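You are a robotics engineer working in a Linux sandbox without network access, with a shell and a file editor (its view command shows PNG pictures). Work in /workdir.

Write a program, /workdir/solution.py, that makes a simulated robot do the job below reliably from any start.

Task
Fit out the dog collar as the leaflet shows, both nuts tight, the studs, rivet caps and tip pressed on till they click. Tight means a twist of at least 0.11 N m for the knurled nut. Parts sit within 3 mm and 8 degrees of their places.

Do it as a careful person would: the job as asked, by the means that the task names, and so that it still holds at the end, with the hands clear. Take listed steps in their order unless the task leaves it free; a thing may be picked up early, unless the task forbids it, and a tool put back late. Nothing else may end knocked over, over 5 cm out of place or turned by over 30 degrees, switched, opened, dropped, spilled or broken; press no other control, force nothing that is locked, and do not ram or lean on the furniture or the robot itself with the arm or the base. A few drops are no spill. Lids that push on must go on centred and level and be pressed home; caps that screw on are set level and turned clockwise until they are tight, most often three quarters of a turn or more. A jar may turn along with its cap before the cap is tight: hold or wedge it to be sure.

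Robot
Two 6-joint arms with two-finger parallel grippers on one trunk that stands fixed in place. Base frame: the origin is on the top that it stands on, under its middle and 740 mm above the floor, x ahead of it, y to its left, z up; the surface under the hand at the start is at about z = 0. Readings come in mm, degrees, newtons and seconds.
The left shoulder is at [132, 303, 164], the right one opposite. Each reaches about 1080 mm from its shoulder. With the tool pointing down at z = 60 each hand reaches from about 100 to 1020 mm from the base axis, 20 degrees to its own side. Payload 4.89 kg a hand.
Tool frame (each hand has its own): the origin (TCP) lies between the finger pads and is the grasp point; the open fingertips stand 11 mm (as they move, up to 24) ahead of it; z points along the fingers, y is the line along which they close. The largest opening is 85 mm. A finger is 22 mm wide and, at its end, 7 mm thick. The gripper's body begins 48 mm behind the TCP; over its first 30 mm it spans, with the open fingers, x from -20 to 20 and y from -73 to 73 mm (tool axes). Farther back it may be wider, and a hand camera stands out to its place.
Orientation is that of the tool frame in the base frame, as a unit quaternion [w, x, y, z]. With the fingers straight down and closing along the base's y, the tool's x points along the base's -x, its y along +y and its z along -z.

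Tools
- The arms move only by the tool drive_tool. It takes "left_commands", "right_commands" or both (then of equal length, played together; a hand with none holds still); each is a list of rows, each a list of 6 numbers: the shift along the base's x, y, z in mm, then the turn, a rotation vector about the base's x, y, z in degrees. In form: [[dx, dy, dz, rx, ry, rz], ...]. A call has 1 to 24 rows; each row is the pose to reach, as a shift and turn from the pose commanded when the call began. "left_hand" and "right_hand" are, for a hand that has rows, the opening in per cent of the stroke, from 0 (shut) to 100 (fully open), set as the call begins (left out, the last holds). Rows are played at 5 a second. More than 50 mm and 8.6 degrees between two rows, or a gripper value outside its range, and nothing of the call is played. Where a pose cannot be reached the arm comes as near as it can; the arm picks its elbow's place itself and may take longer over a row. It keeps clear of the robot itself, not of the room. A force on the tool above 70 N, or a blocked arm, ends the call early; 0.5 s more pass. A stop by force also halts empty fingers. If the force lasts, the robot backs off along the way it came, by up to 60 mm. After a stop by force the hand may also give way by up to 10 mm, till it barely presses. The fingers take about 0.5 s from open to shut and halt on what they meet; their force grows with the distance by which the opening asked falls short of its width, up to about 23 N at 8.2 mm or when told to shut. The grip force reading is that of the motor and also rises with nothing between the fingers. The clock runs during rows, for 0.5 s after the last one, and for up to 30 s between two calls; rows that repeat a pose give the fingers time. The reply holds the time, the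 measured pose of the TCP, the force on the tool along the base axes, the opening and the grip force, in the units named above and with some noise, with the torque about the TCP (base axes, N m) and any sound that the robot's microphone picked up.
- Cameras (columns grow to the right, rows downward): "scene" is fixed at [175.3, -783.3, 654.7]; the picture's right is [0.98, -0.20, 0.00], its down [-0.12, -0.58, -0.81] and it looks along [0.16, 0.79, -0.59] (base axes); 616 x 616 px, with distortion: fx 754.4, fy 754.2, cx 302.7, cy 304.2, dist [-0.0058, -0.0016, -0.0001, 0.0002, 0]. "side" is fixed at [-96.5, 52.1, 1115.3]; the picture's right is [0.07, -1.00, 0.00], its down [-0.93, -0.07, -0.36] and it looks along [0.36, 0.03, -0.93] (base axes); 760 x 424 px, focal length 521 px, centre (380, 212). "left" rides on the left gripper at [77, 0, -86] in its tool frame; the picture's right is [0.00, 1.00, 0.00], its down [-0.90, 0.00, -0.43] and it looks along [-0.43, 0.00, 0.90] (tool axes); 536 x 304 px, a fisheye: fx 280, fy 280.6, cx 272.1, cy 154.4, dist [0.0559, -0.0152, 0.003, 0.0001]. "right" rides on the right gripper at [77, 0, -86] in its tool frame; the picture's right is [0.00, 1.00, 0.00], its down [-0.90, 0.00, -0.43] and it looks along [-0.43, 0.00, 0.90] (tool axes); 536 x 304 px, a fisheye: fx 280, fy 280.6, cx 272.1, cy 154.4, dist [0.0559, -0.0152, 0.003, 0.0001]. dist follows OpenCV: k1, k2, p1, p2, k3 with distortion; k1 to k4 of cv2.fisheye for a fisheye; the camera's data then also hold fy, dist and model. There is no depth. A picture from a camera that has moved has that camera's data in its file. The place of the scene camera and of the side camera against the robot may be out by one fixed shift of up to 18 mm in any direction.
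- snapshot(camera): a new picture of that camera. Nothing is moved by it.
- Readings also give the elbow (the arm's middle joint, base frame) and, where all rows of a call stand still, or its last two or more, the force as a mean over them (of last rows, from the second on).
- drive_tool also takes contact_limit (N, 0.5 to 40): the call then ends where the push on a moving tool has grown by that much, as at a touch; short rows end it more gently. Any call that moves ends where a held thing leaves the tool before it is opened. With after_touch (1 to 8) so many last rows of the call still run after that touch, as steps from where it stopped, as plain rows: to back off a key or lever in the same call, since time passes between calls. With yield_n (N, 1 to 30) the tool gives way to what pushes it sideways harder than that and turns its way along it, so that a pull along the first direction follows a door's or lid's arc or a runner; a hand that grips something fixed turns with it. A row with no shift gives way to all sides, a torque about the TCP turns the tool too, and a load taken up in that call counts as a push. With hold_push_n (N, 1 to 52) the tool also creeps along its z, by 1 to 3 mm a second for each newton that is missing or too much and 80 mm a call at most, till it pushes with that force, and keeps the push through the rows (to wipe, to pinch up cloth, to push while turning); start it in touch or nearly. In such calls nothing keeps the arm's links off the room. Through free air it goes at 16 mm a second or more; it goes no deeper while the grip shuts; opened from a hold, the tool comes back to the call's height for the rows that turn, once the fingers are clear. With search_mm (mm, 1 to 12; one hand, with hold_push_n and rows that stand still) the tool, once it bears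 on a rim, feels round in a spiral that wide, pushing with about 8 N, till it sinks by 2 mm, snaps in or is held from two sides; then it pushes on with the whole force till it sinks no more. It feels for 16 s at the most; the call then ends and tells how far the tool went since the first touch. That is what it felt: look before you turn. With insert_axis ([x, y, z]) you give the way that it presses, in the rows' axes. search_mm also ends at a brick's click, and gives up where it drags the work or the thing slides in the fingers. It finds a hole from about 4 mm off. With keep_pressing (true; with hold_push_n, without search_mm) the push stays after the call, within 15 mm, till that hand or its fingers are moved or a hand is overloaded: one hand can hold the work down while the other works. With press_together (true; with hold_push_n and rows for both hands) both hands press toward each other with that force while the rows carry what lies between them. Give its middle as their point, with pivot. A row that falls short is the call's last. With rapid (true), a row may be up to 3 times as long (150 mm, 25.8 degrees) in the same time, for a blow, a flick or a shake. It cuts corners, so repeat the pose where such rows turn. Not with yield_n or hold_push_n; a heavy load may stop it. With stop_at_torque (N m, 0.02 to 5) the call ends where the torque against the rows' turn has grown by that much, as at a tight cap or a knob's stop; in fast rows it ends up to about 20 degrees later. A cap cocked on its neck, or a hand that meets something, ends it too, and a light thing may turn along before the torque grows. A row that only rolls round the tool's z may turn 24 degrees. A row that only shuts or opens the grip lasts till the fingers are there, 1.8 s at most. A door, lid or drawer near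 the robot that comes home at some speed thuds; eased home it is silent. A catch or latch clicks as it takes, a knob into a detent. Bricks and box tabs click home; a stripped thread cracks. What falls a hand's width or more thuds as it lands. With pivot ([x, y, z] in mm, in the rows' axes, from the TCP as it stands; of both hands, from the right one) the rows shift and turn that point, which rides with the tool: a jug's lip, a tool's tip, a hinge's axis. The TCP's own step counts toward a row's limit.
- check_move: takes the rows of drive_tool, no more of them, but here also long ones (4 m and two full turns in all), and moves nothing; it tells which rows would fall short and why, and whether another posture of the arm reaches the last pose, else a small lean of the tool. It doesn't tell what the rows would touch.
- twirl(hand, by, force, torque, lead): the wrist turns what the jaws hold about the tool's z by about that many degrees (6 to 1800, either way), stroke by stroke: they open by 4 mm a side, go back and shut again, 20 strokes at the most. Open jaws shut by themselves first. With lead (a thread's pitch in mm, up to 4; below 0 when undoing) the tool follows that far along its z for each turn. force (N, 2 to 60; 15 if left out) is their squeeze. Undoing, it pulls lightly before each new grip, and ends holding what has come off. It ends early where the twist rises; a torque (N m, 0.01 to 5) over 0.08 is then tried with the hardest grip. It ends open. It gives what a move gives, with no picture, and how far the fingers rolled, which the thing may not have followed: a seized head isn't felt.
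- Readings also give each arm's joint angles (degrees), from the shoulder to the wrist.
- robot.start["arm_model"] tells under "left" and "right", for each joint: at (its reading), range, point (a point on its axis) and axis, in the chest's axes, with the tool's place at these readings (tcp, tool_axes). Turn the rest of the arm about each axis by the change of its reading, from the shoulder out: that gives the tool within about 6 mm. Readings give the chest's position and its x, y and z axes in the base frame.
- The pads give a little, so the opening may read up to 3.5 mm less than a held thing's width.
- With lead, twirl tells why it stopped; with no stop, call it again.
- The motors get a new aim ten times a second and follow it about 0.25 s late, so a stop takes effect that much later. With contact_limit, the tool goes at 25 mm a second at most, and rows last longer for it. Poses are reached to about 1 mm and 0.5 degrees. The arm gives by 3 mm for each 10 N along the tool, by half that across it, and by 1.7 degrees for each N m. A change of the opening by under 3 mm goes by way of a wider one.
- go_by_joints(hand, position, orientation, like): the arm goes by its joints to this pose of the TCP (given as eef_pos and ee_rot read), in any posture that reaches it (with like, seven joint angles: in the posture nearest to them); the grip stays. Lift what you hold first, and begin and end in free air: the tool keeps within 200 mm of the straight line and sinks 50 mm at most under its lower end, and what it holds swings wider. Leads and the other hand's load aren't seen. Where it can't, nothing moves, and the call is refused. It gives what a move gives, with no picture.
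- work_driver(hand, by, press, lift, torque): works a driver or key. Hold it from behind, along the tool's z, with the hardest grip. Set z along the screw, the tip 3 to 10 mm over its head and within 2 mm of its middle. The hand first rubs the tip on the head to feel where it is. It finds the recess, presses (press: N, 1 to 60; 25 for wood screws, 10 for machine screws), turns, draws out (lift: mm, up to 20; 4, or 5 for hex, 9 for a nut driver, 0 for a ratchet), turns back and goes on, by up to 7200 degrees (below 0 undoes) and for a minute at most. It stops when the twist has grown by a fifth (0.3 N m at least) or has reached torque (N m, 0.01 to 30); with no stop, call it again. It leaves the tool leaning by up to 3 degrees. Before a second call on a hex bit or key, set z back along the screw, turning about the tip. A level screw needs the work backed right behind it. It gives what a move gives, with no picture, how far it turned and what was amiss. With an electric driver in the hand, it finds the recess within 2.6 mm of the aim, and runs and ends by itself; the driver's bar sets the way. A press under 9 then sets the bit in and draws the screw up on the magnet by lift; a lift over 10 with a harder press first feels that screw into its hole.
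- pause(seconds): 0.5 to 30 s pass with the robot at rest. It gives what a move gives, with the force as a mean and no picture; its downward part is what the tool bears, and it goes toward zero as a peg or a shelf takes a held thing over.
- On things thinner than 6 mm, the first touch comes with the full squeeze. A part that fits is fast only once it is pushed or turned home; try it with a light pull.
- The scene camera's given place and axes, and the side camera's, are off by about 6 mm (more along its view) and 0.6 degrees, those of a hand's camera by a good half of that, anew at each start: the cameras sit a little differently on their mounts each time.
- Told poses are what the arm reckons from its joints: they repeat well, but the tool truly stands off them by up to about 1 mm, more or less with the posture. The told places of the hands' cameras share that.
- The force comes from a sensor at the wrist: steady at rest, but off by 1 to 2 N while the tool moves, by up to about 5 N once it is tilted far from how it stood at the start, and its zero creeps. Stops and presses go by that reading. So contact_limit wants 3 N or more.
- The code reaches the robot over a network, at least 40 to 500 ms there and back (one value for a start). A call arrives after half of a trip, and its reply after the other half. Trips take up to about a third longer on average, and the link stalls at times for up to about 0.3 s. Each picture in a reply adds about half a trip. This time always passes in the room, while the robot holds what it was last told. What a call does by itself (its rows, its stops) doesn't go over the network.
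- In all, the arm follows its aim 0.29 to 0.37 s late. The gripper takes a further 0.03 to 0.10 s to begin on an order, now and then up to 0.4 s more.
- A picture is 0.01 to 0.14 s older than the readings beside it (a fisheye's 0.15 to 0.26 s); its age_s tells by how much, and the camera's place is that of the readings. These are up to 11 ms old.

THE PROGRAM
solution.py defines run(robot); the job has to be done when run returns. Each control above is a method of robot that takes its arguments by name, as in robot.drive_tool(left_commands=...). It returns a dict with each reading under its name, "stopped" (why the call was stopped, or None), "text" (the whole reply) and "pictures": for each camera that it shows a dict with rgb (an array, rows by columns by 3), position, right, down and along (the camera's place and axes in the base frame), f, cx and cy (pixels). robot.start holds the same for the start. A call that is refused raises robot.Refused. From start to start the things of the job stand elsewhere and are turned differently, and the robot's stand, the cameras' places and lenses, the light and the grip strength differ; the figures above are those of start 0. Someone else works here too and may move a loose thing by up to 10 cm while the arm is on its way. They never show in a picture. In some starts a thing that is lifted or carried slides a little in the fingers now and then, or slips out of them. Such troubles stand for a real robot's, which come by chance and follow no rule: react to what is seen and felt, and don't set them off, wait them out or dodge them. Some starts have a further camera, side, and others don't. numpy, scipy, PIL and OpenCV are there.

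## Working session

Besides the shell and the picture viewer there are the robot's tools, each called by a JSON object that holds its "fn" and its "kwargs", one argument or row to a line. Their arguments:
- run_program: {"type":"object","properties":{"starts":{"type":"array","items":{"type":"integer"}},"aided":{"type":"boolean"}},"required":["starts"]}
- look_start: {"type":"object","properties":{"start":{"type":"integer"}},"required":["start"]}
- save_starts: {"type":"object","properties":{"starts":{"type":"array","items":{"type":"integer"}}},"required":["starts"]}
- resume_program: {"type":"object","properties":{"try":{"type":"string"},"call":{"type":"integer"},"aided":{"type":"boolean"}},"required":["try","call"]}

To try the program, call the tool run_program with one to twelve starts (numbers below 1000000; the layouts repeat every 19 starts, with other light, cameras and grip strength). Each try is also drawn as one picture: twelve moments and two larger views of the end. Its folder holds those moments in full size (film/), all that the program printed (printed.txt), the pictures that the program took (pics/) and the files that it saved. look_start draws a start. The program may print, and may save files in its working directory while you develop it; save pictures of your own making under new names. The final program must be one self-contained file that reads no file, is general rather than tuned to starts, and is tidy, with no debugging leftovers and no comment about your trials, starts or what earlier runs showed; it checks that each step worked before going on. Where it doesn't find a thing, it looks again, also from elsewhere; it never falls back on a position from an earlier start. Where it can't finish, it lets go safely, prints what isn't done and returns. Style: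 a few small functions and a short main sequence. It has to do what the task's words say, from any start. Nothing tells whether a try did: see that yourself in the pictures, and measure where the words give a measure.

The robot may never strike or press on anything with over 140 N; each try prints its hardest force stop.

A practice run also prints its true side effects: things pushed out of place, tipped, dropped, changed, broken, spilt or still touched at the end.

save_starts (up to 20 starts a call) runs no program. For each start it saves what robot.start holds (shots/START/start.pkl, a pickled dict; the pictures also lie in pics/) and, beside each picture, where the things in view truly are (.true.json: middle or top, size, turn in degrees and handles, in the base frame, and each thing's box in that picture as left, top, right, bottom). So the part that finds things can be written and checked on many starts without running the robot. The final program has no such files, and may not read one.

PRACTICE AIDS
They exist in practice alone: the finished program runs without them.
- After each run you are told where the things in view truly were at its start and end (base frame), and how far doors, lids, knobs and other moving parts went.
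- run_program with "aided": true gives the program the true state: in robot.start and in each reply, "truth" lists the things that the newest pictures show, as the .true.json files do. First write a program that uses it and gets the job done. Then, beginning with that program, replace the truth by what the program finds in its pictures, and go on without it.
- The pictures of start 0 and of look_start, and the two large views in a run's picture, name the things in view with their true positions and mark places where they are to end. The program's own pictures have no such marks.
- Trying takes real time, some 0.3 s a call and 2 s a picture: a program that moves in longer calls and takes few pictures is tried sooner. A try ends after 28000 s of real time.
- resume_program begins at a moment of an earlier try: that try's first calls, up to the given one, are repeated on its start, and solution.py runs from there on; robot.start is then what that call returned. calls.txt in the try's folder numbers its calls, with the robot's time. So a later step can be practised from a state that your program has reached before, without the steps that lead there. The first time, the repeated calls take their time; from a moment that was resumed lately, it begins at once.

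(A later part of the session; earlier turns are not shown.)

```bash
cd /workdir && cat job.py
```

```text
STEPS = [(BUCKLE, -239, 17), (RING, -129, 17), (TAB, -183, 21.5), (NUT, -205, 32), (NUT, -161, 32),
         (PLATE, 30, 17), (CAP, -2, 20), (CAP, 62, 20), (TEAL, -95, 17), (CONE, -63, 17), (RED, -31, 17),
         (RED, 91, 17), (CONE, 123, 17), (TEAL, 155, 17), (TIP, 250, 17)]
LOOKOUTS = np.array([(390, 330, 250, 0, 5), (390, 100, 250, 0, 5), (390, -150, 250, 0, 5), (390, -400, 250, 0, 5),
                     (330, -520, 250, 0, 45), (330, -310, 250, 0, 45), (320, -110, 250, 0, 42),
                     (320, 100, 250, 0, 42), (320, 300, 250, 0, 42)], float)
FLOORS = (0, 5, 13)  # the table, the floor of the parts rest, and its blocks or the jig
COLUMNS = ((0, 0), (60, 420), (60, -420))
PLAN = np.dstack(np.meshgrid(np.arange(0.0, 640, 2), np.arange(-640.0, 640, 2), 3.0))
CARRY = 72.0
YAWS = (-115, 145)
THREAD = 0.8
TIGHT = 0.12
ATTEMPTS = 6


def apart(pose, other):
    return np.hypot(pose[0] - other[0], pose[1] - other[1])


def backed(pose, distance):
    """The tool pose drawn back along the fingers."""
    return np.r_[pose[:3] - distance * attitude(*pose[3:])[:, 2], pose[3:]]


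def lift(z):
    return np.array([0, 0, z, 0, 0])


def spin(degrees):
    return np.array([0, 0, 0, degrees, 0])


@dataclass
class Lead:
    """A place where a part was seen."""
    score: float
    kind: Kind
    pose: np.ndarray


@dataclass
class Hold:
    """How a part sits in the hand."""
    kind: Kind
    offset: np.ndarray  # its origin in the tool frame
    turn: float         # its yaw less the tool's
    level: float        # the tool's pitch at which it is level, or as near to that as the hand can lean
    tumbled: bool

    def tool_pose(self, origin, yaw, lean=0.0):
        pitch = self.level + lean * np.cos(np.radians(self.turn))
        return np.r_[origin[:3] - attitude(yaw, pitch) @ self.offset, yaw, pitch]


class Bench:
    """The hand at work, the strap with what is fitted to it, and what was seen on the table."""

    def __init__(self, hand):
        self.hand, self.attempt = hand, 0
        self.strap, self.model = np.array([390.0, 0, 0, -90, 0]), list(STRAP)
        self.bare, self.leads = None, []

    def route(self, pose):
        """A way over the table in front of the jig that keeps away from the leaflet and the robot's columns."""
        start, end = (backed(p, max(CARRY - p[2], 0) / np.cos(np.radians(p[4]))) for p in (self.hand.aim, pose))
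        beside = max(min(start[1], end[1]) - self.hand.base[1], 0)
        near = max(240, self.hand.base[0] + np.sqrt(max(265 ** 2 - beside ** 2, 0)))
        far = max(near, self.strap[0] - 60 * (abs(start[1] - end[1]) > 100))
        lane = [np.r_[np.clip(p[0], near, far), p[1:]] for p in (start, end)]
        return [start, *(lane if apart(start, end) > 60 else []), end, pose]

    def go(self, pose, width=None):
        stopped = self.hand.glide(self.route(pose), width)
        if stopped or np.linalg.norm((self.hand.pose - pose)[:3]) > 8:
            raise Mishap(stopped or "the arm fell short")

    def look_from(self, pose, width=None):
        self.go(pose, width)
        return self.hand.look()

    @property
    def variation(self):
        """0, 1 or -1: further attempts at a step look and approach from other sides."""
        return (self.attempt + 1) % 3 - 1

    def along(self, pose):
        """The place in the strap's own frame."""
        return (pose[..., :3] - self.strap[:3]) @ frame(self.strap[3])

    def spot(self, u, z, strap=None):
        strap = self.strap if strap is None else strap
        return np.r_[place(np.array([u, 0, z]), strap), strap[3], 0]

    def strap_in(self, view, kind, part):
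        """The strap's pose in a close view that also shows this part."""
        view.hide(place(np.vstack(kind.solids), part))
        strap, share = align([view], self.model, self.strap, [1.5, 1.5, 1, 0.2, 0.1])
        note("STRAP", share, (strap - self.strap))  # dev
        return strap if share > 0.4 else self.strap


def find_strap(view):
    """The strap's rough pose in a picture from high up, and how well the picture bears it out."""
    fits = [align([view], STRAP, pose * (1, 1, 0, 1, 1), [20, 20, 10, 3, 0], (6, 4, 3, 2))
            for _, pose in sightings([view], [view.focus], 350, JIG, 12)]
    pose, share = max(fits, key=lambda fit: fit[1])
    return np.r_[pose[:2], 0, nearest(pose[3], 0), 0], share


def calibrate(bench, far):
    """Fit the strap's place and the camera's mount to far views and to near views from three sides."""
    near = [bench.look_from(np.r_[bench.spot(-150, CARRY)[:3], yaw, 0]) for yaw in (0, -90, 90)]
    mount, spread, fits = bench.hand.camera.mount, [8, 8, 0, 1, 0], []
    rough, _ = align(far + near[:1], STRAP, bench.strap, spread, (6, 4, 3), [0, 0, 6, 0.4, 0.4, 0.4])
    first = mount.copy()
    for shift in product((0, -7, 7), repeat=2):
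        mount[:] = first + np.r_[shift, 0, 0, 0, 0]
        guess = rough + np.r_[near[0].told_axes[:2, :2] @ shift, 0, 0, 0]
        fits.append((*align(near, STRAP, guess, spread, (12, 9, 7, 5, 3, 2), [4, 4, 3, 0.2, 0.2, 0.2]), mount.copy()))
    strap, share, mount[:] = max(fits, key=lambda fit: fit[1])
    bench.strap, _ = align(far + near, STRAP, strap, spread, (3, 2, 1.5, 1.5), [4, 4, 6, 0.4, 0.4, 0.4])
    note("CALIB", bench.strap, share, mount)  # dev
    return share > 0.57


def identify(views, middles, reach, kinds, floor=None):
    """Leads for parts of these kinds; of several at one place only the best is kept."""
    leads = []
    for kind in kinds:
        found = sightings(views, middles, reach, kind, kind.stand + (kind.floor if floor is None else floor))
        for score, pose in found:
            again = [other for other, where in found if apart(pose, where) < 5][1:] or [0.5 * score]
            leads.append(Lead(0.7 * score + 0.3 * again[0] if len(views) > 1 else score, kind, pose))
    kept = []
    for lead in sorted(leads, key=lambda lead: -lead.score):
        if all(apart(lead.pose, other.pose) > max(lead.kind.radius, other.kind.radius, 12) * 0.8 for other in kept):
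            kept.append(lead)
    return kept


def lookalikes(kind):
    return [other for other in PARTS if abs(other.radius - kind.radius) < 5]


def guises(kind):
    """What a part may be taken for: a stone that has tumbled shows mostly steel."""
    return [kind, CONE] if kind in STONES else [kind]


def blocked(bench, pose):
    """Whether the leaflet or a card stands on the way to this place behind the strap."""
    x, y = PLAN[..., 0], PLAN[..., 1]
    way = (x > bench.strap[0] + 50) & (x < pose[0] + 10) & (abs(y - pose[1]) < 40)
    return pose[0] > bench.strap[0] + 230 or np.sum(bench.bare[way] < 0) > 500


def note_leads(bench, leads):
    """Remember the leads where a part of this job can lie; those in unusual places count for less."""
    for lead in leads:
        (u, v, _), floor = bench.along(lead.pose), lead.pose[2] - lead.kind.stand
        on_jig = abs(u) < 315 and abs(v) < 40
        fitted = abs(v) < 12 and any(abs(u - seat) < 12 for _, seat, _ in STEPS)
        on_robot = min(apart(lead.pose, column) for column in COLUMNS) < 70
        behind_cards = v > 40 and (floor or blocked(bench, lead.pose))
        other_job = u < -440 and not np.all(bench.bare[apart(PLAN.T, lead.pose).T < 18] > 0)
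        if lead.score < lead.kind.least or on_robot or behind_cards or other_job or on_jig and (floor < 12 or fitted):
            continue
        if u < -440 or on_jig or floor not in (0, lead.kind.floor):
            lead.score *= 0.6
        bench.leads = [old for old in bench.leads if np.linalg.norm((old.pose - lead.pose)[:3]) > 4.5] + [lead]


def survey(bench):
    """Find the strap, calibrate the camera on it and look over the table for the parts."""
    for y in (20, -200, 220):
        bench.hand.camera.mount[:] = 0
        high = bench.look_from(np.array([390, y, HIGH, 0, 10]), 85)
        bench.strap, share = find_strap(high)
        if share > 0.66:
            views = [bench.look_from(pose) for pose in LOOKOUTS]
            if calibrate(bench, [high] + views[:4]):
                bench.bare = sum(view.sample(view.free * (view.materials["table"] - 0.4), view.project(PLAN)) for view in views)
                note_leads(bench, identify(views, [view.focus for view in views], 270, PARTS))
                for lead in [l for l in bench.leads if l.score > l.kind.least]: note("LEAD", lead.kind.name, lead.score, lead.pose, true(lead.pose))  # dev
                return
    raise Mishap("the strap was not found")


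def look_again(bench, kind, lookout):
    with suppress(Mishap):
        bench.go(lookout + (0, 70 * bench.variation, 0, 0, 0), 85)
    view = bench.hand.look()
    for floor in FLOORS:
        leads = identify([view], [view.focus], 300, lookalikes(kind), floor)
        note_leads(bench, [lead for lead in leads if lead.kind in guises(kind)])
    note("AGAIN", [f"{l.score:.2f} {l.pose[:3].round()}" for l in sorted(bench.leads, key=lambda l: -l.score) if l.kind is kind][:4])  # dev


def leads_for(bench, kind):
    """Yield places to try for a part of this kind: good leads, then those from a new look round, then weak ones."""
    def remembered(least):
        while leads := [lead for lead in bench.leads if lead.kind is kind and lead.score > least]:
            best = max(leads, key=lambda lead: lead.score)
            bench.leads = [lead for lead in bench.leads if lead is not best]
            yield best.pose

    yield from remembered(kind.least + 0.12)
    for lookout in sorted(LOOKOUTS, key=lambda pose: apart(bench.hand.aim, pose - [4 * pose[4], 0, 0, 0, 0])):
        look_again(bench, kind, lookout)
        yield from remembered(kind.least + 0.12)
    doubtful = [lead for lead in bench.leads if lead.kind in guises(kind) and lead.score > 0.2]
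    for lead in sorted(doubtful, key=lambda lead: -lead.score):
        yield lead.pose
        yield from remembered(1)


def locate(view, kind, guess):
    """The pose of a part that lies the right way up near the guess, and how well the view bears it out."""
    score, pose = sightings([view], [guess], 12, kind, guess[2], 1)[0]
    if kind.colour == "wire":
        return pose, score
    fits = [align([view], kind.solids, pose + np.r_[shift * view.tool_axes[:2, 0], 0, 0, 0],
                  [2, 2, 0, 4 * bool(kind.period), 0]) for shift in (0, -3, 3)]
    return max(fits, key=lambda fit: fit[1])


def recognise(view, kind, guess):
    """The rough pose of the thing near the guess, unless it looks more like another part."""
    for lead in identify([view], [guess], 12, lookalikes(kind), guess[2] - kind.stand):
        if lead.kind in guises(kind) and lead.score > lead.kind.least / 2:
            pose, share = locate(view, lead.kind, lead.pose)
            note("LOCATE", kind.name, share, pose, true(pose))  # dev
            return pose
    raise Mishap(f"no {kind.name} is there")


def examine(view, kind, rough):
    """The part's exact pose from close up; the pitch of a round part that has tumbled is its tilt."""
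    if kind.period:
        pose, share = locate(view, kind, rough)
    else:
        _, middle = max((sightings([view], [rough], 12, guise, rough[2], 1)[0] for guise in guises(kind)), key=lambda seen: seen[0])
        score, share, pose = max(postures(view, kind, middle, (0, 90, 118, 140, 180)), key=lambda fit: fit[0])
        if pose[4] and kind in STONES and max(fit[0] for fit in postures(view, CONE, middle, (0,))) > score:
            share = 0
    note("LOCATE", kind.name, share, pose, true(pose))  # dev
    if share < 0.36 or apart(rough, pose) > 2.5 and not tumbled(pose):
        raise Mishap(f"no {kind.name} is there")
    return pose


def tumbled(pose):
    return pose[4] > 45


@dataclass
class Grip:
    """A way to take a part."""
    yaw: float
    width: float
    aside: float = 0.0  # how far off the part's middle the fingers stand, along the tool's x
    tilt: float = 0.0

    def pose(self, kind, part):
        """The tool pose for it; tilted fingers take the part near their lower corner."""
        part = part if kind.period else np.r_[part[:3], 0, 0]
        yaw = nearest(part[3], self.yaw, 90) if kind.period else self.yaw
        pitch = self.tilt + part[4] * np.cos(np.radians(part[3] - yaw))
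        axes = attitude(yaw, pitch)
        shift = np.sign(self.tilt) * max(0, 10 - 1.3 / np.tan(np.radians(abs(self.tilt) + 1e-3)))
        tips = place(np.array(kind.grip, float), part) + shift * axes[:, 0] + frame(yaw) @ (self.aside, 0, 0)
        tips[2] = max(tips[2], (0.9 if self.tilt else 0.3) + 11 * abs(axes[2, 0]))
        return np.r_[tips - finger_length(self.width) * axes[:, 2], yaw, pitch]

    def suits(self, kind):
        """Whether the part can be seated as it is held."""
        return kind.snaps and not kind.period or not (self.tilt or self.aside)


def crowding(bench, view, kind, pose):
    """A function that tells what share of the room that the fingers need at a tool pose is not bare table."""
    taken = np.where(view.free, 1 - view.materials["table"], 0.3).astype(np.float32)
    own = view.project(place(np.vstack(kind.solids) * (1.25, 1.25, 1.1), pose))
    cv2.fillConvexPoly(taken, np.int32(own[hull(own)]), 0)

    def share(grasp, width):
        x, y = np.meshgrid(np.linspace(-13, 13, 15), np.linspace(2, MARGIN / 2 + 11, 10) + width / 2)
        tips = np.dstack([np.r_[x, x], np.r_[y, -y], np.full((20, 15), finger_length(width))])
        points = (tips @ attitude(*grasp[3:]).T + grasp[:3]) * (1, 1, 0) + (0, 0, 5)
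        u, v, _ = np.abs(bench.along(points)).transpose(2, 0, 1)
        return np.mean(np.where((u < 285) & (v < 48), v < 40, view.sample(taken, view.project(points)) > 0.5))
    return share


def grips(kind, pose, tilts):
    """The grips for a part: round ones also off their middle, the buckle also crosswise beside its rest."""
    if kind.period:
        options = [Grip(pose[3] + turn, kind.width, 0, tilt) for turn in range(-540, 361, 180) for tilt in tilts]
        if kind is BUCKLE:
            options += [Grip(grip.yaw + 90, np.ptp(kind.face[0][:, 0]), 15, grip.tilt) for grip in options]
    else:
        ways = [(0, tilt) for tilt in tilts] + [(aside, 0) for aside in (4, -4, 7, -7)]
        options = [Grip(yaw, kind.width + 8 * tumbled(pose), *way) for yaw in range(-105, YAWS[1], 15) for way in ways]
        if tumbled(pose) and len(tilts) > 1:
            turns = range(-540, 541, 30 if pose[4] == 180 else 360)
            options += [Grip(pose[3] + turn, kind.width, 0, tilt) for turn in turns for tilt in (-25, 0, 15)]
    return [grip for grip in options if YAWS[0] <= grip.yaw <= YAWS[1]]


def plan_grip(bench, kind, pose, view=None):
    """The simplest grip that the arm reaches, that the camera can watch and that leaves room for the fingers."""
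    hand, behind = bench.hand, pose[0] > bench.strap[0]
    room = crowding(bench, view, kind, pose) if view and not kind.period else lambda *_: 0

    def cost(grip):
        askew = 0.1 * abs(grip.yaw - 30 * bench.variation) if behind else 0.02 * abs(grip.yaw - 75 * bench.variation)
        crowded = 300 * room(replace(grip, tilt=0).pose(kind, pose), grip.width)
        return crowded + askew + grip.tilt + abs(grip.aside) + 40 * (grip.width != kind.width)

    for grip in sorted(grips(kind, pose, (0,) if behind else (0, 15, 25, 35, 45)), key=cost):
        grasp = grip.pose(kind, pose)
        eye = backed(grasp, 95)[:3] + attitude(*grasp[3:]) @ hand.camera.place
        way = bench.route(backed(grasp, 95)) + [grasp, grasp + lift(15), backed(grasp + lift(15), 45)]
        if apart(backed(grasp, 260), hand.base) > 225 and apart(eye, COLUMNS[0]) > 90 and hand.reaches(way):
            note("PLAN", grasp, f"w{grip.width} a{grip.aside} t{grip.tilt} cost", cost(grip))  # dev
            return grip
    raise Mishap(f"the {kind.name} is out of reach")


def approach(bench, kind, guess):
    """Bring the open fingers over the part near the guess, looking twice; returns its pose and a grip for it."""
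    hand = bench.hand
    hand.grip(kind.width + MARGIN)
    view = bench.look_from(backed(plan_grip(bench, kind, guess).pose(kind, guess), 95))
    rough = recognise(view, kind, guess)
    grip = plan_grip(bench, kind, rough, view)
    bench.go(backed(grip.pose(kind, rough), 95), grip.width + MARGIN)
    hand.glide([backed(grip.pose(kind, rough), 28)], mm=5, contact_limit=8)
    pose = examine(hand.look(), kind, rough)
    if tumbled(pose):
        grip = plan_grip(bench, kind, pose, view)
        bench.go(backed(grip.pose(kind, pose), 40), grip.width + MARGIN)
    return pose, grip


def hold_of(hand, kind, pose, grip):
    """How the part sits in this grip; leaning the hand can right a tumbled one whose top faces the camera."""
    offset = (pose[:3] + (0, 0, 7 * tumbled(pose)) - hand.pose[:3]) @ hand.axes * (1, 0, 1)
    turn = nearest(pose[3] - grip.pose(kind, pose)[3], 0) if kind.period or tumbled(pose) else 0
    if tumbled(pose) and grip.width == kind.width:
        return Hold(kind, offset, 180, 52, True)
    return Hold(kind, offset, turn, grip.tilt, tumbled(pose))


def pick(bench, kind, guess):
    """Take up the part near the guess; tells whether it can be seated in that grip."""
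    hand = bench.hand
    pose, grip = approach(bench, kind, guess)
    grasp = grip.pose(kind, pose)
    hand.glide([backed(grasp, 24), backed(grasp, 4), grasp], mm=4, contact_limit=5)
    hindered = hand.pose[2] > grasp[2] + 2
    hand.glide([backed(hand.aim, 2 * hindered)])
    hand.grip(0)
    hand.hold = hold_of(hand, kind, pose, grip)
    exact = -3.5 < hand.width - grip.width < 1.5 and not hindered and not tumbled(pose)
    if hand.width < max(7, 0.6 * kind.width) or hand.glide([hand.aim + lift(15)], mm=5, contact_limit=8):
        hand.let_go()
        if hindered and kind.period and abs(bench.along(pose)[1]) > 38:
            drag_clear(bench, kind, pose)
        raise Mishap(f"the {kind.name} was missed")
    return exact and grip.suits(kind)


def open_table(bench):
    """For each place of the plan, how far the bare table reaches round it."""
    return 2 * cv2.distanceTransform(np.uint8(bench.bare > 0), cv2.DIST_L2, 5)


def drag_clear(bench, kind, pose):
    """Draw a flat part that the fingers cannot get round to where the table is more open."""
    hand = bench.hand
    goal = PLAN.reshape(-1, 3)[np.argmax(open_table(bench) * (apart(PLAN.T, pose).T < 30)), :2]
    top = np.r_[pose[:2], finger_length(0), hand.aim[3], 0]
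    bench.go(top + lift(35))
    hand.grip(0)
    lower(hand, top, 0, 3)
    hand.glide([np.r_[goal, hand.aim[2:]]], mm=3, hold_push_n=3)
    hand.glide([hand.aim + lift(25)], mm=10)
    note("DRAGGED", pose, goal)  # dev
    bench.leads.append(Lead(2, kind, np.r_[goal, kind.stand, pose[3], kind.lean]))


def free_place(bench, hold):
    """A pose on the bare table in front of the strap, near the hand, from which the held part is easily taken up."""
    kind, x, y = hold.kind, PLAN[..., 0], PLAN[..., 1]
    room = open_table(bench) * (x > 160) * (x < bench.strap[0]) * (np.hypot(x, y) > 185)
    room *= (abs(y) < 330) & (np.hypot(x - 60, abs(y) - 420) > 280)
    needed = max(kind.radius + 10, kind.width / 2 + 24, 50 * hold.tumbled)
    worth = np.minimum(room, needed) - 0.02 * apart(PLAN.T, bench.hand.aim).T
    for _ in range(8):
        pose = np.r_[PLAN.reshape(-1, 3)[worth.argmax(), :2], kind.stand, hold.turn, kind.lean]
        note("ROOM", room.ravel()[worth.argmax()], pose)  # dev
        with suppress(Mishap):
            if plan_grip(bench, kind, pose).suits(kind):
                break
        worth[apart(PLAN.T, pose).T < 35] = -np.inf
    return pose


def put_down(bench):
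    """Set the held part on the table, a tumbled one with its top toward the robot, and remember where."""
    hand, hold, kind = bench.hand, bench.hand.hold, bench.hand.hold.kind
    part = free_place(bench, hold)
    yaw = np.clip(nearest(180 - hold.turn, 15), *YAWS) * hold.tumbled
    pose = hold.tool_pose(part + lift(7 * hold.tumbled), yaw, kind.lean)
    bench.go(pose + lift(22))
    if lower(hand, pose, 2, 3) > 4:
        lower(hand, pose, 2, 3)
    hand.let_go()
    bench.leads.append(Lead(2, kind, part))


def fetch(bench, kind):
    """Find a part of this kind and take it up in a grip that suits its seat."""
    if bench.hand.hold:
        put_down(bench)
    for guess in islice(leads_for(bench, kind), 10):
        try:
            if pick(bench, kind, guess):
                return
        except Mishap as mishap:  # dev
            note("PICK FAILED", mishap, guess)  # dev
            continue  # dev
        except Mishap:
            continue
        put_down(bench)
    raise Mishap(f"no {kind.name} could be taken up")


def held_pose(view, hold, yaw, slack):
    """Where the picture shows the held part, unless it has slid too far in the fingers."""
    kind, loose = hold.kind, bool(hold.kind.period)
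    due = np.r_[view.tcp + view.tool_axes @ hold.offset, yaw + hold.turn, 0]
    fits = [align([view], kind.solids, due + np.r_[shift * view.tool_axes[:, 0], 0, 0], [1.5, 1.5, 0, loose, 3 * loose])
            for shift in (0, 2.5, -2.5, 5)]
    pose, share = max(fits, key=lambda fit: fit[1] - 0.05 * apart(fit[0], due))
    note("HELD", kind.name, "fit", share, (pose - due)[:3] @ view.tool_axes, pose[4], [f[1] for f in fits], due, true(due))  # dev
    if share < 0.3 or apart(pose, due) > 1.8 + slack or abs(pose[4]) > 4 + slack:
        raise Mishap(f"the {kind.name} has slid in the fingers")
    return (pose + due) / 2


def aim_at_seat(bench, u, z):
    """Carry the part over its seat; returns the tool pose that seats it, from one picture of both."""
    hold, kind = bench.hand.hold, bench.hand.hold.kind
    yaw = nearest(bench.strap[3] - hold.turn, 0) if kind.period else YAWS[1] - 10 if kind is NUT else 90
    view = bench.look_from(hold.tool_pose(bench.spot(u, 42), yaw))
    part = held_pose(view, hold, yaw, 0.5 * bench.attempt)
    return np.r_[view.tcp + (bench.spot(u, z, bench.strap_in(view, kind, part)) - part)[:3], yaw, hold.level]


def lower(hand, pose, depth, force):
    """Go down to this depth under the pose or till the part bears; returns how high over the pose that is."""
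    hand.glide([pose + lift(-depth)], mm=1.3, contact_limit=force)
    note("LOWERED", force, hand.pose - pose, hand.clicked)  # dev
    return hand.pose[2] - pose[2]


def regrip(hand, pose):
    hand.grip(NUT.width + 8)
    hand.glide([np.r_[hand.aim[:3], pose[3:]], pose], degrees=23)
    hand.grip(0)


def wring(hand, pose):
    """Twist the nut slowly, and on while the fingers slip; tells whether the twist got high enough."""
    regrip(hand, pose)
    reached = hand.glide([hand.aim - spin(120)], degrees=6, stop_at_torque=TIGHT)
    note("WRING", bool(reached), hand.pose[3] - pose[3], true(hand.pose))  # dev
    hand.glide([hand.aim - spin(50)], degrees=6)
    return reached


def tighten(hand):
    """Turn the nut down stroke by stroke; tells whether it got tight."""
    top = hand.aim
    for stroke in range(16):
        pose = top + lift(-THREAD * min(stroke * 250 / 360, 6))
        if stroke:
            regrip(hand, pose)
        stopped = hand.glide([hand.aim - spin(250)], degrees=23, stop_at_torque=0.13)
        note("STROKE", stroke, bool(stopped), true(hand.pose))  # dev
        if (stopped or stroke >= 8) and wring(hand, pose) and wring(hand, pose):
            return True
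    print("A nut does not show the twist that is asked for.")
    return False


def press_on_top(hand, kind, seat, force):
    """Press the part home with the shut fingers."""
    pose = np.r_[seat[:3], hand.aim[3], 0] + lift(np.vstack(kind.solids)[:, 2].max() + finger_length(0))
    hand.glide([hand.aim + lift(22), pose + lift(12)], mm=10)
    hand.grip(0)
    lower(hand, pose, force / 2, force)
    hand.glide([pose + lift(12)], mm=6)


def slip_on(hand, kind, pose):
    """Lower the part and, where it catches, feel round for its seat; tells whether it went on."""
    if lower(hand, pose, 1.5, 4) < 3 or (caught := lower(hand, pose, 1.5, 4)) < 3:
        return True
    if kind.colour != "wire":
        hand.glide([hand.aim], hold_push_n=14 if kind is TIP else 8, search_mm=2.5)
        note("SEARCHED", hand.pose - pose, hand.clicked)  # dev
    left = hand.pose[2] - pose[2]
    return hand.clicked or left < 3.5 or kind is TIP and left < caught - 1.3


def seat(bench, u, z):
    """Set the held part on its seat and let go; tells whether it has clicked home or is screwed tight."""
    hand, kind = bench.hand, bench.hand.hold.kind
    pose = aim_at_seat(bench, u, z)
    hand.clicked = False
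    hand.glide([np.r_[pose[:2], hand.aim[2], pose[3:]], pose + lift(min(12, 40 - z))], mm=4)
    if not slip_on(hand, kind, pose):
        raise Mishap(f"the {kind.name} does not go on")
    if kind.snaps and not hand.clicked:
        lower(hand, pose, 5, 11)
    tight = kind is NUT and tighten(hand)
    hand.let_go()
    for force in (22, 35):
        if kind.snaps and not hand.clicked:
            press_on_top(hand, kind, bench.spot(u, z), force)
    return hand.clicked if kind.snaps else tight


def inspect(bench, kind, u, z, fast):
    """Check in a picture that a part which is not fast lies in its place; add the part to the strap's model."""
    bench.hand.glide([bench.hand.aim + lift(10)], mm=5)
    view = bench.look_from(backed(bench.hand.aim, 40))
    due = bench.spot(u, z - 6 * THREAD * (kind is NUT))
    if kind.colour == "wire":
        share, pose = sightings([view], [due], 8, kind, z, 1, list(due[3] + np.arange(-12, 13, 2)))[0]
    else:
        pose, share = align([view], kind.solids, due, [1.5, 1.5, 0, 2 * bool(kind.period), 0], (4, 3, 2, 1.5))
    due = bench.spot(u, due[2], bench.strap_in(view, kind, pose))
    note("SEATED", kind.name, fast, share, (pose - due)[[0, 1, 3]], due, true(due))  # dev
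    placed = share > 0.4 and apart(pose, due) < (1.5 if kind is NUT else 2.5) and abs(pose[3] - due[3]) < 7
    if not fast and not placed:
        bench.leads.append(Lead(2, kind, np.r_[pose[:2], z, pose[3:]]))
        raise Mishap(f"the {kind.name} is not in its place")
    if kind.snaps and not fast:
        print(f"The {kind.name} is in its place, but no click was heard.")
    bench.model += [place(solid, np.r_[bench.along(pose), pose[3] - bench.strap[3], 0]) for solid in kind.solids]


def fit(bench, kind, u, z):
    """Fetch a part, seat it and check it, with further attempts where that goes wrong."""
    for bench.attempt in range(ATTEMPTS):
        try:
            note("=====", kind.name, u)  # dev
            fetch(bench, kind)
            return inspect(bench, kind, u, z, seat(bench, u, z))
        except Mishap as mishap:
            note("MISHAP", mishap)  # dev
            if "slipped" in str(mishap): dropped(bench, kind)  # dev
            trouble = mishap
    raise trouble


def withdraw(bench):
    """Set down what is still held and take the hand clear."""
    with suppress(Mishap):
        if bench.hand.hold:
            put_down(bench)
    with suppress(Mishap):
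        bench.go(np.array([330, 0, 250, 0, 0.0]))


def run(robot):
    bench, todo = Bench(Hand(robot, "right")), list(STEPS)
    try:
        Hand(robot, "left").park()
        bench.hand.glide([raised(bench.hand.aim, HIGH)])
        survey(bench)
        while todo:
            fit(bench, *todo[0])
            del todo[0]
    except (Mishap, robot.Refused) as trouble:
        print(f"Stopped: {trouble}. Not fitted:", ", ".join(kind.name for kind, *_ in todo))
    withdraw(bench)
```

{"fn": "run_program", "kwargs": {
  "starts": [162,163,164,165,166,167,168,169],
  "aided": true
}}

```text
start 162: the simulator could not run this start; take another

start 163: the program ran to its end; ended at 2729 s after 2063 calls; force stops 0; side effects: none; picture: runs/024_start163/film.png
truly, at the start (base frame, mm): buckle middle [244.0, 258.0, 16.0], turned -87.0 degrees; lead ring middle [247.0, 194.0, 16.0], turned -87.0 degrees; cover tab middle [279.0, 118.0, 16.0], turned -87.0 degrees; name plate middle [223.0, 115.0, 15.0], turned -87.0 degrees; knurled nut middle [501.0, 173.0, 5.0], turned -89.0 degrees; rivet cap middle [467.0, -131.0, 5.0], turned -153.0 degrees; knurled nut middle [336.0, 77.0, 5.0], turned -116.0 degrees; rivet cap middle [297.0, -23.0, 5.0], turned -107.0 degrees; stone stud middle [242.0, -83.0, 7.0], turned 30.0 degrees; cone stud middle [276.0, -151.0, 9.0], turned -103.0 degrees; stone stud middle [100.0, -167.0, 7.0], turned -11.0 degrees; stone stud middle [207.0, -233.0, 7.0], turned -143.0 degrees; cone stud middle [278.0, -89.0, 9.0], turned -140.0 degrees; stone stud middle [190.0, -336.0, 7.0], turned -62.0 degrees; strap tip middle [256.0, -197.0, 5.0], turned 87.0 degrees; pattern card middle [633.0, 144.0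, 76.0], turned -87.0 degrees
truly, at the end (base frame, mm): buckle middle [396.0, 239.0, 20.0], turned 90.0 degrees; lead ring middle [395.0, 129.0, 20.0], turned -90.0 degrees; cover tab middle [396.0, 183.0, 25.0], turned 90.0 degrees; name plate middle [396.0, -30.0, 19.0], turned 90.0 degrees; knurled nut middle [395.0, 204.0, 37.0], turned 75.0 degrees; rivet cap middle [403.0, -81.0, 23.0], turned -3.0 degrees; knurled nut middle [395.0, 160.0, 37.0], turned 144.0 degrees; rivet cap middle [395.0, 1.0, 25.0], turned -92.0 degrees; stone stud middle [395.0, 94.0, 24.0], turned 120.0 degrees; cone stud middle [395.0, -124.0, 26.0], turned 60.0 degrees; stone stud middle [335.0, -55.0, 7.0], turned -17.0 degrees; stone stud middle [404.0, -94.0, 24.0], turned 44.0 degrees; cone stud middle [395.0, 62.0, 26.0], turned -125.0 degrees; stone stud middle [395.0, -156.0, 24.0], turned 9.0 degrees; strap tip middle [395.0, -254.0, 19.0], turned -90.0 degrees; collar strap middle [395.0, -3.0, 22.0], turned -90.0 degrees
GAVE UP cover tab
GAVE UP knurled nut
GAVE UP name plate
GAVE UP rivet cap
GAVE UP red stud
real 2100 from 00:10:53

start 164: the program ran to its end; ended at 1746 s after 1145 calls; force stops 1, the hardest at 70 N; side effects: none; picture: runs/024_start164/film.png
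truly, at the start (base frame, mm): buckle middle [171.0, 179.0, 16.0], turned -67.0 degrees; lead ring middle [196.0, 120.0, 16.0], turned -67.0 degrees; cover tab middle [252.0, 60.0, 16.0], turned -67.0 degrees; name plate middle [200.0, 38.0, 15.0], turned -67.0 degrees; knurled nut middle [251.0, 296.0, 5.0], turned 92.0 degrees; rivet cap middle [478.0, -44.0, 5.0], turned 105.0 degrees; knurled nut middle [492.0, 181.0, 5.0], turned 79.0 degrees; rivet cap middle [286.0, -74.0, 5.0], turned -39.0 degrees; stone stud middle [324.0, 2.0, 7.0], turned 169.0 degrees; cone stud middle [162.0, -198.0, 9.0], turned 8.0 degrees; stone stud middle [271.0, -116.0, 7.0], turned -154.0 degrees; stone stud middle [467.0, -264.0, 7.0], turned 131.0 degrees; cone stud middle [363.0, -323.0, 9.0], turned 176.0 degrees; stone stud middle [478.0, 16.0, 7.0], turned -6.0 degrees; strap tip middle [174.0, -74.0, 5.0], turned -175.0 degrees; leaflet middle [618.0, -333.0, 133.0], turned -87.0 degrees
truly, at the end (base frame, mm): buckle middle [393.0, 239.0, 20.0], turned 90.0 degrees; lead ring middle [395.0, 129.0, 20.0], turned -90.0 degrees; cover tab middle [394.0, 183.0, 25.0], turned 90.0 degrees; name plate middle [395.0, -29.0, 19.0], turned 90.0 degrees; knurled nut middle [395.0, 205.0, 37.0], turned -21.0 degrees; rivet cap middle [395.0, -29.0, 25.0], turned 133.0 degrees; knurled nut middle [392.0, 123.0, 26.0], turned -168.0 degrees; rivet cap middle [395.0, 2.0, 25.0], turned -23.0 degrees; stone stud middle [395.0, 95.0, 24.0], turned -176.0 degrees; cone stud middle [395.0, -123.0, 26.0], turned -9.0 degrees; stone stud middle [395.0, 31.0, 24.0], turned -64.0 degrees; stone stud middle [395.0, -91.0, 24.0], turned -140.0 degrees; cone stud middle [395.0, 63.0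, 26.0], turned -100.0 degrees; stone stud middle [395.0, -155.0, 24.0], turned 116.0 degrees; strap tip middle [395.0, -253.0, 18.0], turned -90.0 degrees; collar strap middle [395.0, -2.0, 22.0], turned -90.0 degrees
GAVE UP knurled nut
GAVE UP rivet cap
real 1440 from 00:10:51

start 165: the program ran to its end; ended at 3603 s after 5845 calls; force stops 0; side effects: none; picture: runs/024_start165/film.png
truly, at the start (base frame, mm): buckle middle [161.0, 285.0, 16.0], turned -95.0 degrees; lead ring middle [155.0, 221.0, 16.0], turned -95.0 degrees; cover tab middle [176.0, 141.0, 16.0], turned -95.0 degrees; name plate middle [120.0, 147.0, 15.0], turned -95.0 degrees; knurled nut middle [353.0, 84.0, 5.0], turned 143.0 degrees; rivet cap middle [392.0, 293.0, 5.0], turned -87.0 degrees; knurled nut middle [382.0, 202.0, 5.0], turned -7.0 degrees; rivet cap middle [227.0, 408.0, 5.0], turned -75.0 degrees; stone stud middle [83.0, -19.0, 7.0], turned 144.0 degrees; cone stud middle [403.0, 36.0, 9.0], turned 9.0 degrees; stone stud middle [183.0, -84.0, 7.0], turned -31.0 degrees; stone stud middle [403.0, 112.0, 7.0], turned -126.0 degrees; cone stud middle [59.0, 147.0, 9.0], turned -114.0 degrees; stone stud middle [166.0, 29.0, 7.0], turned 41.0 degrees; strap tip middle [190.0, -24.0, 5.0], turned -20.0 degrees; pattern card middle [534.0, 214.0, 76.0], turned -92.0 degrees
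truly, at the end (base frame, mm): buckle middle [378.0, 144.0, 23.0], turned 55.0 degrees; lead ring middle [310.0, 58.0, 23.0], turned -129.0 degrees; cover tab middle [346.0, 98.0, 28.0], turned 53.0 degrees; name plate middle [218.0, -71.0, 22.0], turned 53.0 degrees; knurled nut middle [335.0, 79.0, 40.0], turned 38.0 degrees; rivet cap middle [295.0, -12.0, 17.0], turned 70.0 degrees; knurled nut middle [362.0, 114.0, 40.0], turned -158.0 degrees; rivet cap middle [293.0, -59.0, 18.0], turned -179.0 degrees; stone stud middle [296.0, -105.0, 19.0], turned -136.0 degrees; cone stud middle [295.0, 113.0, 21.0], turned 69.0 degrees; stone stud middle [182.0, -83.0, 7.0], turned -31.0 degrees; stone stud middle [295.0, -41.0, 19.0], turned -15.0 degrees; cone stud middle [294.0, -74.0, 21.0], turned -38.0 degrees; stone stud middle [296.0, 145.0, 19.0], turned 56.0 degrees; strap tip middle [296.0, -204.0, 17.0], turned -91.0 degrees; collar strap middle [235.0, -50.0, 26.0], turned -127.0 degrees
GAVE UP rivet cap
The teal stud is in its place, but no click was heard.
The cone stud is in its place, but no click was heard.
GAVE UP red stud
GAVE UP red stud
The cone stud is in its place, but no click was heard.
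The teal stud is in its place, but no click was heard.
The strap tip is in its place, but no click was heard.
real 3474 from 00:10:53

start 166: the program ran to its end; ended at 6386 s after 6029 calls; force stops 0; side effects: none; picture: runs/024_start166/film.png
truly, at the start (base frame, mm): buckle middle [205.0, 144.0, 16.0], turned -121.0 degrees; lead ring middle [171.0, 89.0, 16.0], turned -121.0 degrees; cover tab middle [154.0, 8.0, 16.0], turned -121.0 degrees; name plate middle [107.0, 37.0, 15.0], turned -121.0 degrees; knurled nut middle [405.0, 115.0, 5.0], turned -149.0 degrees; rivet cap middle [210.0, -123.0, 5.0], turned 151.0 degrees; knurled nut middle [448.0, 97.0, 5.0], turned -129.0 degrees; rivet cap middle [128.0, -196.0, 5.0], turned 100.0 degrees; stone stud middle [410.0, 5.0, 7.0], turned 159.0 degrees; cone stud middle [274.0, -107.0, 9.0], turned -66.0 degrees; stone stud middle [198.0, -89.0, 7.0], turned -26.0 degrees; stone stud middle [13.0, -117.0, 7.0], turned -119.0 degrees; cone stud middle [421.0, -45.0, 9.0], turned -159.0 degrees; stone stud middle [249.0, -162.0, 7.0], turned -77.0 degrees; strap tip middle [329.0, -388.0, 5.0], turned 48.0 degrees; pattern card middle [574.0, 117.0, 76.0], turned -95.0 degrees
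truly, at the end (base frame, mm): buckle middle [280.0, 244.0, 13.0], turned -88.0 degrees; lead ring middle [285.0, 134.0, 14.0], turned -87.0 degrees; cover tab middle [282.0, 188.0, 19.0], turned 93.0 degrees; name plate middle [337.0, -29.0, 16.0], turned 103.0 degrees; knurled nut middle [237.0, -31.0, 5.0], turned 173.0 degrees; rivet cap middle [348.0, 0.0, 18.0], turned -144.0 degrees; knurled nut middle [278.0, 210.0, 31.0], turned -118.0 degrees; rivet cap middle [355.0, -10.0, 18.0], turned 175.0 degrees; stone stud middle [335.0, 98.0, 19.0], turned 11.0 degrees; cone stud middle [347.0, -122.0, 21.0], turned 30.0 degrees; stone stud middle [260.0, 30.0, 7.0], turned 135.0 degrees; stone stud middle [340.0, -84.0, 19.0], turned -84.0 degrees; cone stud middle [356.0, 51.0, 21.0], turned -105.0 degrees; stone stud middle [346.0, 127.0, 19.0], turned 12.0 degrees; strap tip middle [346.0, -320.0, 6.0], turned 5.0 degrees; collar strap middle [292.0, 3.0, 19.0], turned -87.0 degrees
GAVE UP knurled nut
GAVE UP name plate
GAVE UP rivet cap
GAVE UP rivet cap
GAVE UP teal stud
The cone stud is in its place, but no click was heard.
GAVE UP red stud
GAVE UP red stud
GAVE UP cone stud
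GAVE UP teal stud
GAVE UP strap tip
real 4450 from 00:11:16

start 167: the program ran to its end; ended at 4500 s after 3522 calls; force stops 1, the hardest at 70 N; side effects: none; picture: runs/024_start167/film.png
truly, at the start (base frame, mm): buckle middle [277.0, 79.0, 16.0], turned -89.0 degrees; lead ring middle [278.0, 15.0, 16.0], turned -89.0 degrees; cover tab middle [307.0, -62.0, 16.0], turned -89.0 degrees; name plate middle [251.0, -63.0, 15.0], turned -89.0 degrees; knurled nut middle [407.0, 201.0, 5.0], turned 83.0 degrees; rivet cap middle [196.0, 62.0, 5.0], turned -123.0 degrees; knurled nut middle [254.0, 190.0, 5.0], turned 119.0 degrees; rivet cap middle [136.0, -147.0, 5.0], turned 140.0 degrees; stone stud middle [298.0, -360.0, 7.0], turned 156.0 degrees; cone stud middle [244.0, -226.0, 9.0], turned 2.0 degrees; stone stud middle [222.0, -273.0, 7.0], turned -119.0 degrees; stone stud middle [177.0, -403.0, 7.0], turned -95.0 degrees; cone stud middle [156.0, -46.0, 9.0], turned -78.0 degrees; stone stud middle [293.0, -215.0, 7.0], turned -87.0 degrees; strap tip middle [111.0, -301.0, 5.0], turned -106.0 degrees; leaflet middle [582.0, -478.0, 133.0], turned -90.0 degrees
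truly, at the end (base frame, mm): buckle middle [394.0, 89.0, 20.0], turned 90.0 degrees; lead ring middle [394.0, -21.0, 20.0], turned -90.0 degrees; cover tab middle [322.0, -51.0, 3.0], turned -83.0 degrees; name plate middle [395.0, -180.0, 19.0], turned 90.0 degrees; knurled nut middle [395.0, 55.0, 37.0], turned -32.0 degrees; rivet cap middle [395.0, -212.0, 25.0], turned -165.0 degrees; knurled nut middle [395.0, 11.0, 37.0], turned 140.0 degrees; rivet cap middle [395.0, -148.0, 25.0], turned -130.0 degrees; stone stud middle [395.0, -55.0, 24.0], turned -162.0 degrees; cone stud middle [395.0, -87.0, 26.0], turned 17.0 degrees; stone stud middle [395.0, -241.0, 24.0], turned 15.0 degrees; stone stud middle [395.0, -119.0, 24.0], turned -50.0 degrees; cone stud middle [348.0, -38.0, 9.0], turned 20.0 degrees; stone stud middle [395.0, -72.0, 24.0], turned 7.0 degrees; strap tip middle [395.0, -404.0, 18.0], turned -90.0 degrees; parts rest middle [225.0, -17.0, 7.0], turned -82.0 degrees
GAVE UP cover tab
GAVE UP cone stud
GAVE UP teal stud
real 3026 from 00:11:11

start 168: the program ran to its end; ended at 2392 s after 1946 calls; force stops 0; side effects: none; picture: runs/024_start168/film.png
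truly, at the start (base frame, mm): buckle middle [270.0, 222.0, 16.0], turned -90.0 degrees; lead ring middle [270.0, 158.0, 16.0], turned -90.0 degrees; cover tab middle [298.0, 80.0, 16.0], turned -90.0 degrees; name plate middle [242.0, 80.0, 15.0], turned -90.0 degrees; knurled nut middle [480.0, 6.0, 5.0], turned -31.0 degrees; rivet cap middle [114.0, 66.0, 5.0], turned -3.0 degrees; knurled nut middle [492.0, -124.0, 5.0], turned 74.0 degrees; rivet cap middle [474.0, 80.0, 5.0], turned 35.0 degrees; stone stud middle [480.0, -196.0, 7.0], turned 125.0 degrees; cone stud middle [521.0, 80.0, 9.0], turned 67.0 degrees; stone stud middle [177.0, -106.0, 7.0], turned 161.0 degrees; stone stud middle [237.0, -86.0, 7.0], turned 47.0 degrees; cone stud middle [253.0, -257.0, 9.0], turned 55.0 degrees; stone stud middle [134.0, -127.0, 7.0], turned 136.0 degrees; strap tip middle [322.0, -388.0, 5.0], turned 73.0 degrees; leaflet middle [623.0, -309.0, 133.0], turned -92.0 degrees
truly, at the end (base frame, mm): buckle middle [397.0, 188.0, 20.0], turned 90.0 degrees; lead ring middle [397.0, 78.0, 20.0], turned -90.0 degrees; cover tab middle [358.0, 143.0, 19.0], turned 163.0 degrees; name plate middle [395.0, -80.0, 19.0], turned -90.0 degrees; knurled nut middle [395.0, 110.0, 37.0], turned -70.0 degrees; rivet cap middle [395.0, -49.0, 25.0], turned 13.0 degrees; knurled nut middle [395.0, 154.0, 37.0], turned -115.0 degrees; rivet cap middle [395.0, -113.0, 25.0], turned 36.0 degrees; stone stud middle [395.0, -206.0, 24.0], turned -121.0 degrees; cone stud middle [395.0, 74.0, 26.0], turned 85.0 degrees; stone stud middle [395.0, -20.0, 24.0], turned 175.0 degrees; stone stud middle [395.0, -142.0, 24.0], turned 122.0 degrees; cone stud middle [395.0, 12.0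, 26.0], turned 70.0 degrees; stone stud middle [395.0, 44.0, 24.0], turned -134.0 degrees; strap tip middle [394.0, -305.0, 19.0], turned -92.0 degrees; collar strap middle [395.0, -53.0, 22.0], turned -90.0 degrees
GAVE UP cover tab
GAVE UP cone stud
real 1922 from 00:10:53

start 169: the program ran to its end; ended at 2857 s after 1768 calls; force stops 0; side effects: none; picture: runs/024_start169/film.png
truly, at the start (base frame, mm): buckle middle [275.0, 202.0, 16.0], turned -90.0 degrees; lead ring middle [275.0, 138.0, 16.0], turned -90.0 degrees; cover tab middle [303.0, 60.0, 16.0], turned -90.0 degrees; name plate middle [247.0, 60.0, 15.0], turned -90.0 degrees; knurled nut middle [506.0, 239.0, 5.0], turned 171.0 degrees; rivet cap middle [463.0, 46.0, 5.0], turned 88.0 degrees; knurled nut middle [472.0, 184.0, 5.0], turned -136.0 degrees; rivet cap middle [273.0, -173.0, 5.0], turned -168.0 degrees; stone stud middle [481.0, 112.0, 7.0], turned 105.0 degrees; cone stud middle [152.0, 86.0, 9.0], turned -153.0 degrees; stone stud middle [297.0, -263.0, 7.0], turned -57.0 degrees; stone stud middle [134.0, -57.0, 7.0], turned -48.0 degrees; cone stud middle [221.0, -206.0, 9.0], turned -42.0 degrees; stone stud middle [307.0, -37.0, 7.0], turned -134.0 degrees; strap tip middle [296.0, -88.0, 5.0], turned -16.0 degrees; pattern card middle [610.0, 62.0, 76.0], turned -86.0 degrees
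truly, at the end (base frame, mm): buckle middle [393.0, 188.0, 20.0], turned -90.0 degrees; lead ring middle [394.0, 78.0, 20.0], turned -90.0 degrees; cover tab middle [394.0, 132.0, 25.0], turned 90.0 degrees; name plate middle [395.0, -81.0, 19.0], turned -90.0 degrees; knurled nut middle [395.0, 154.0, 37.0], turned 33.0 degrees; rivet cap middle [395.0, -49.0, 25.0], turned 178.0 degrees; knurled nut middle [384.0, 196.0, 26.0], turned 180.0 degrees; rivet cap middle [395.0, -113.0, 25.0], turned -109.0 degrees; stone stud middle [395.0, 44.0, 24.0], turned 165.0 degrees; cone stud middle [395.0, 12.0, 26.0], turned -64.0 degrees; stone stud middle [395.0, -142.0, 24.0], turned 120.0 degrees; stone stud middle [395.0, -20.0, 24.0], turned -32.0 degrees; cone stud middle [395.0, -174.0, 26.0], turned 47.0 degrees; stone stud middle [395.0, -206.0, 24.0], turned -176.0 degrees; strap tip middle [331.0, -66.0, 5.0], turned -54.0 degrees; collar strap middle [395.0, -53.0, 22.0], turned -90.0 degrees
GAVE UP knurled nut
GAVE UP strap tip
real 1934 from 00:11:15
```

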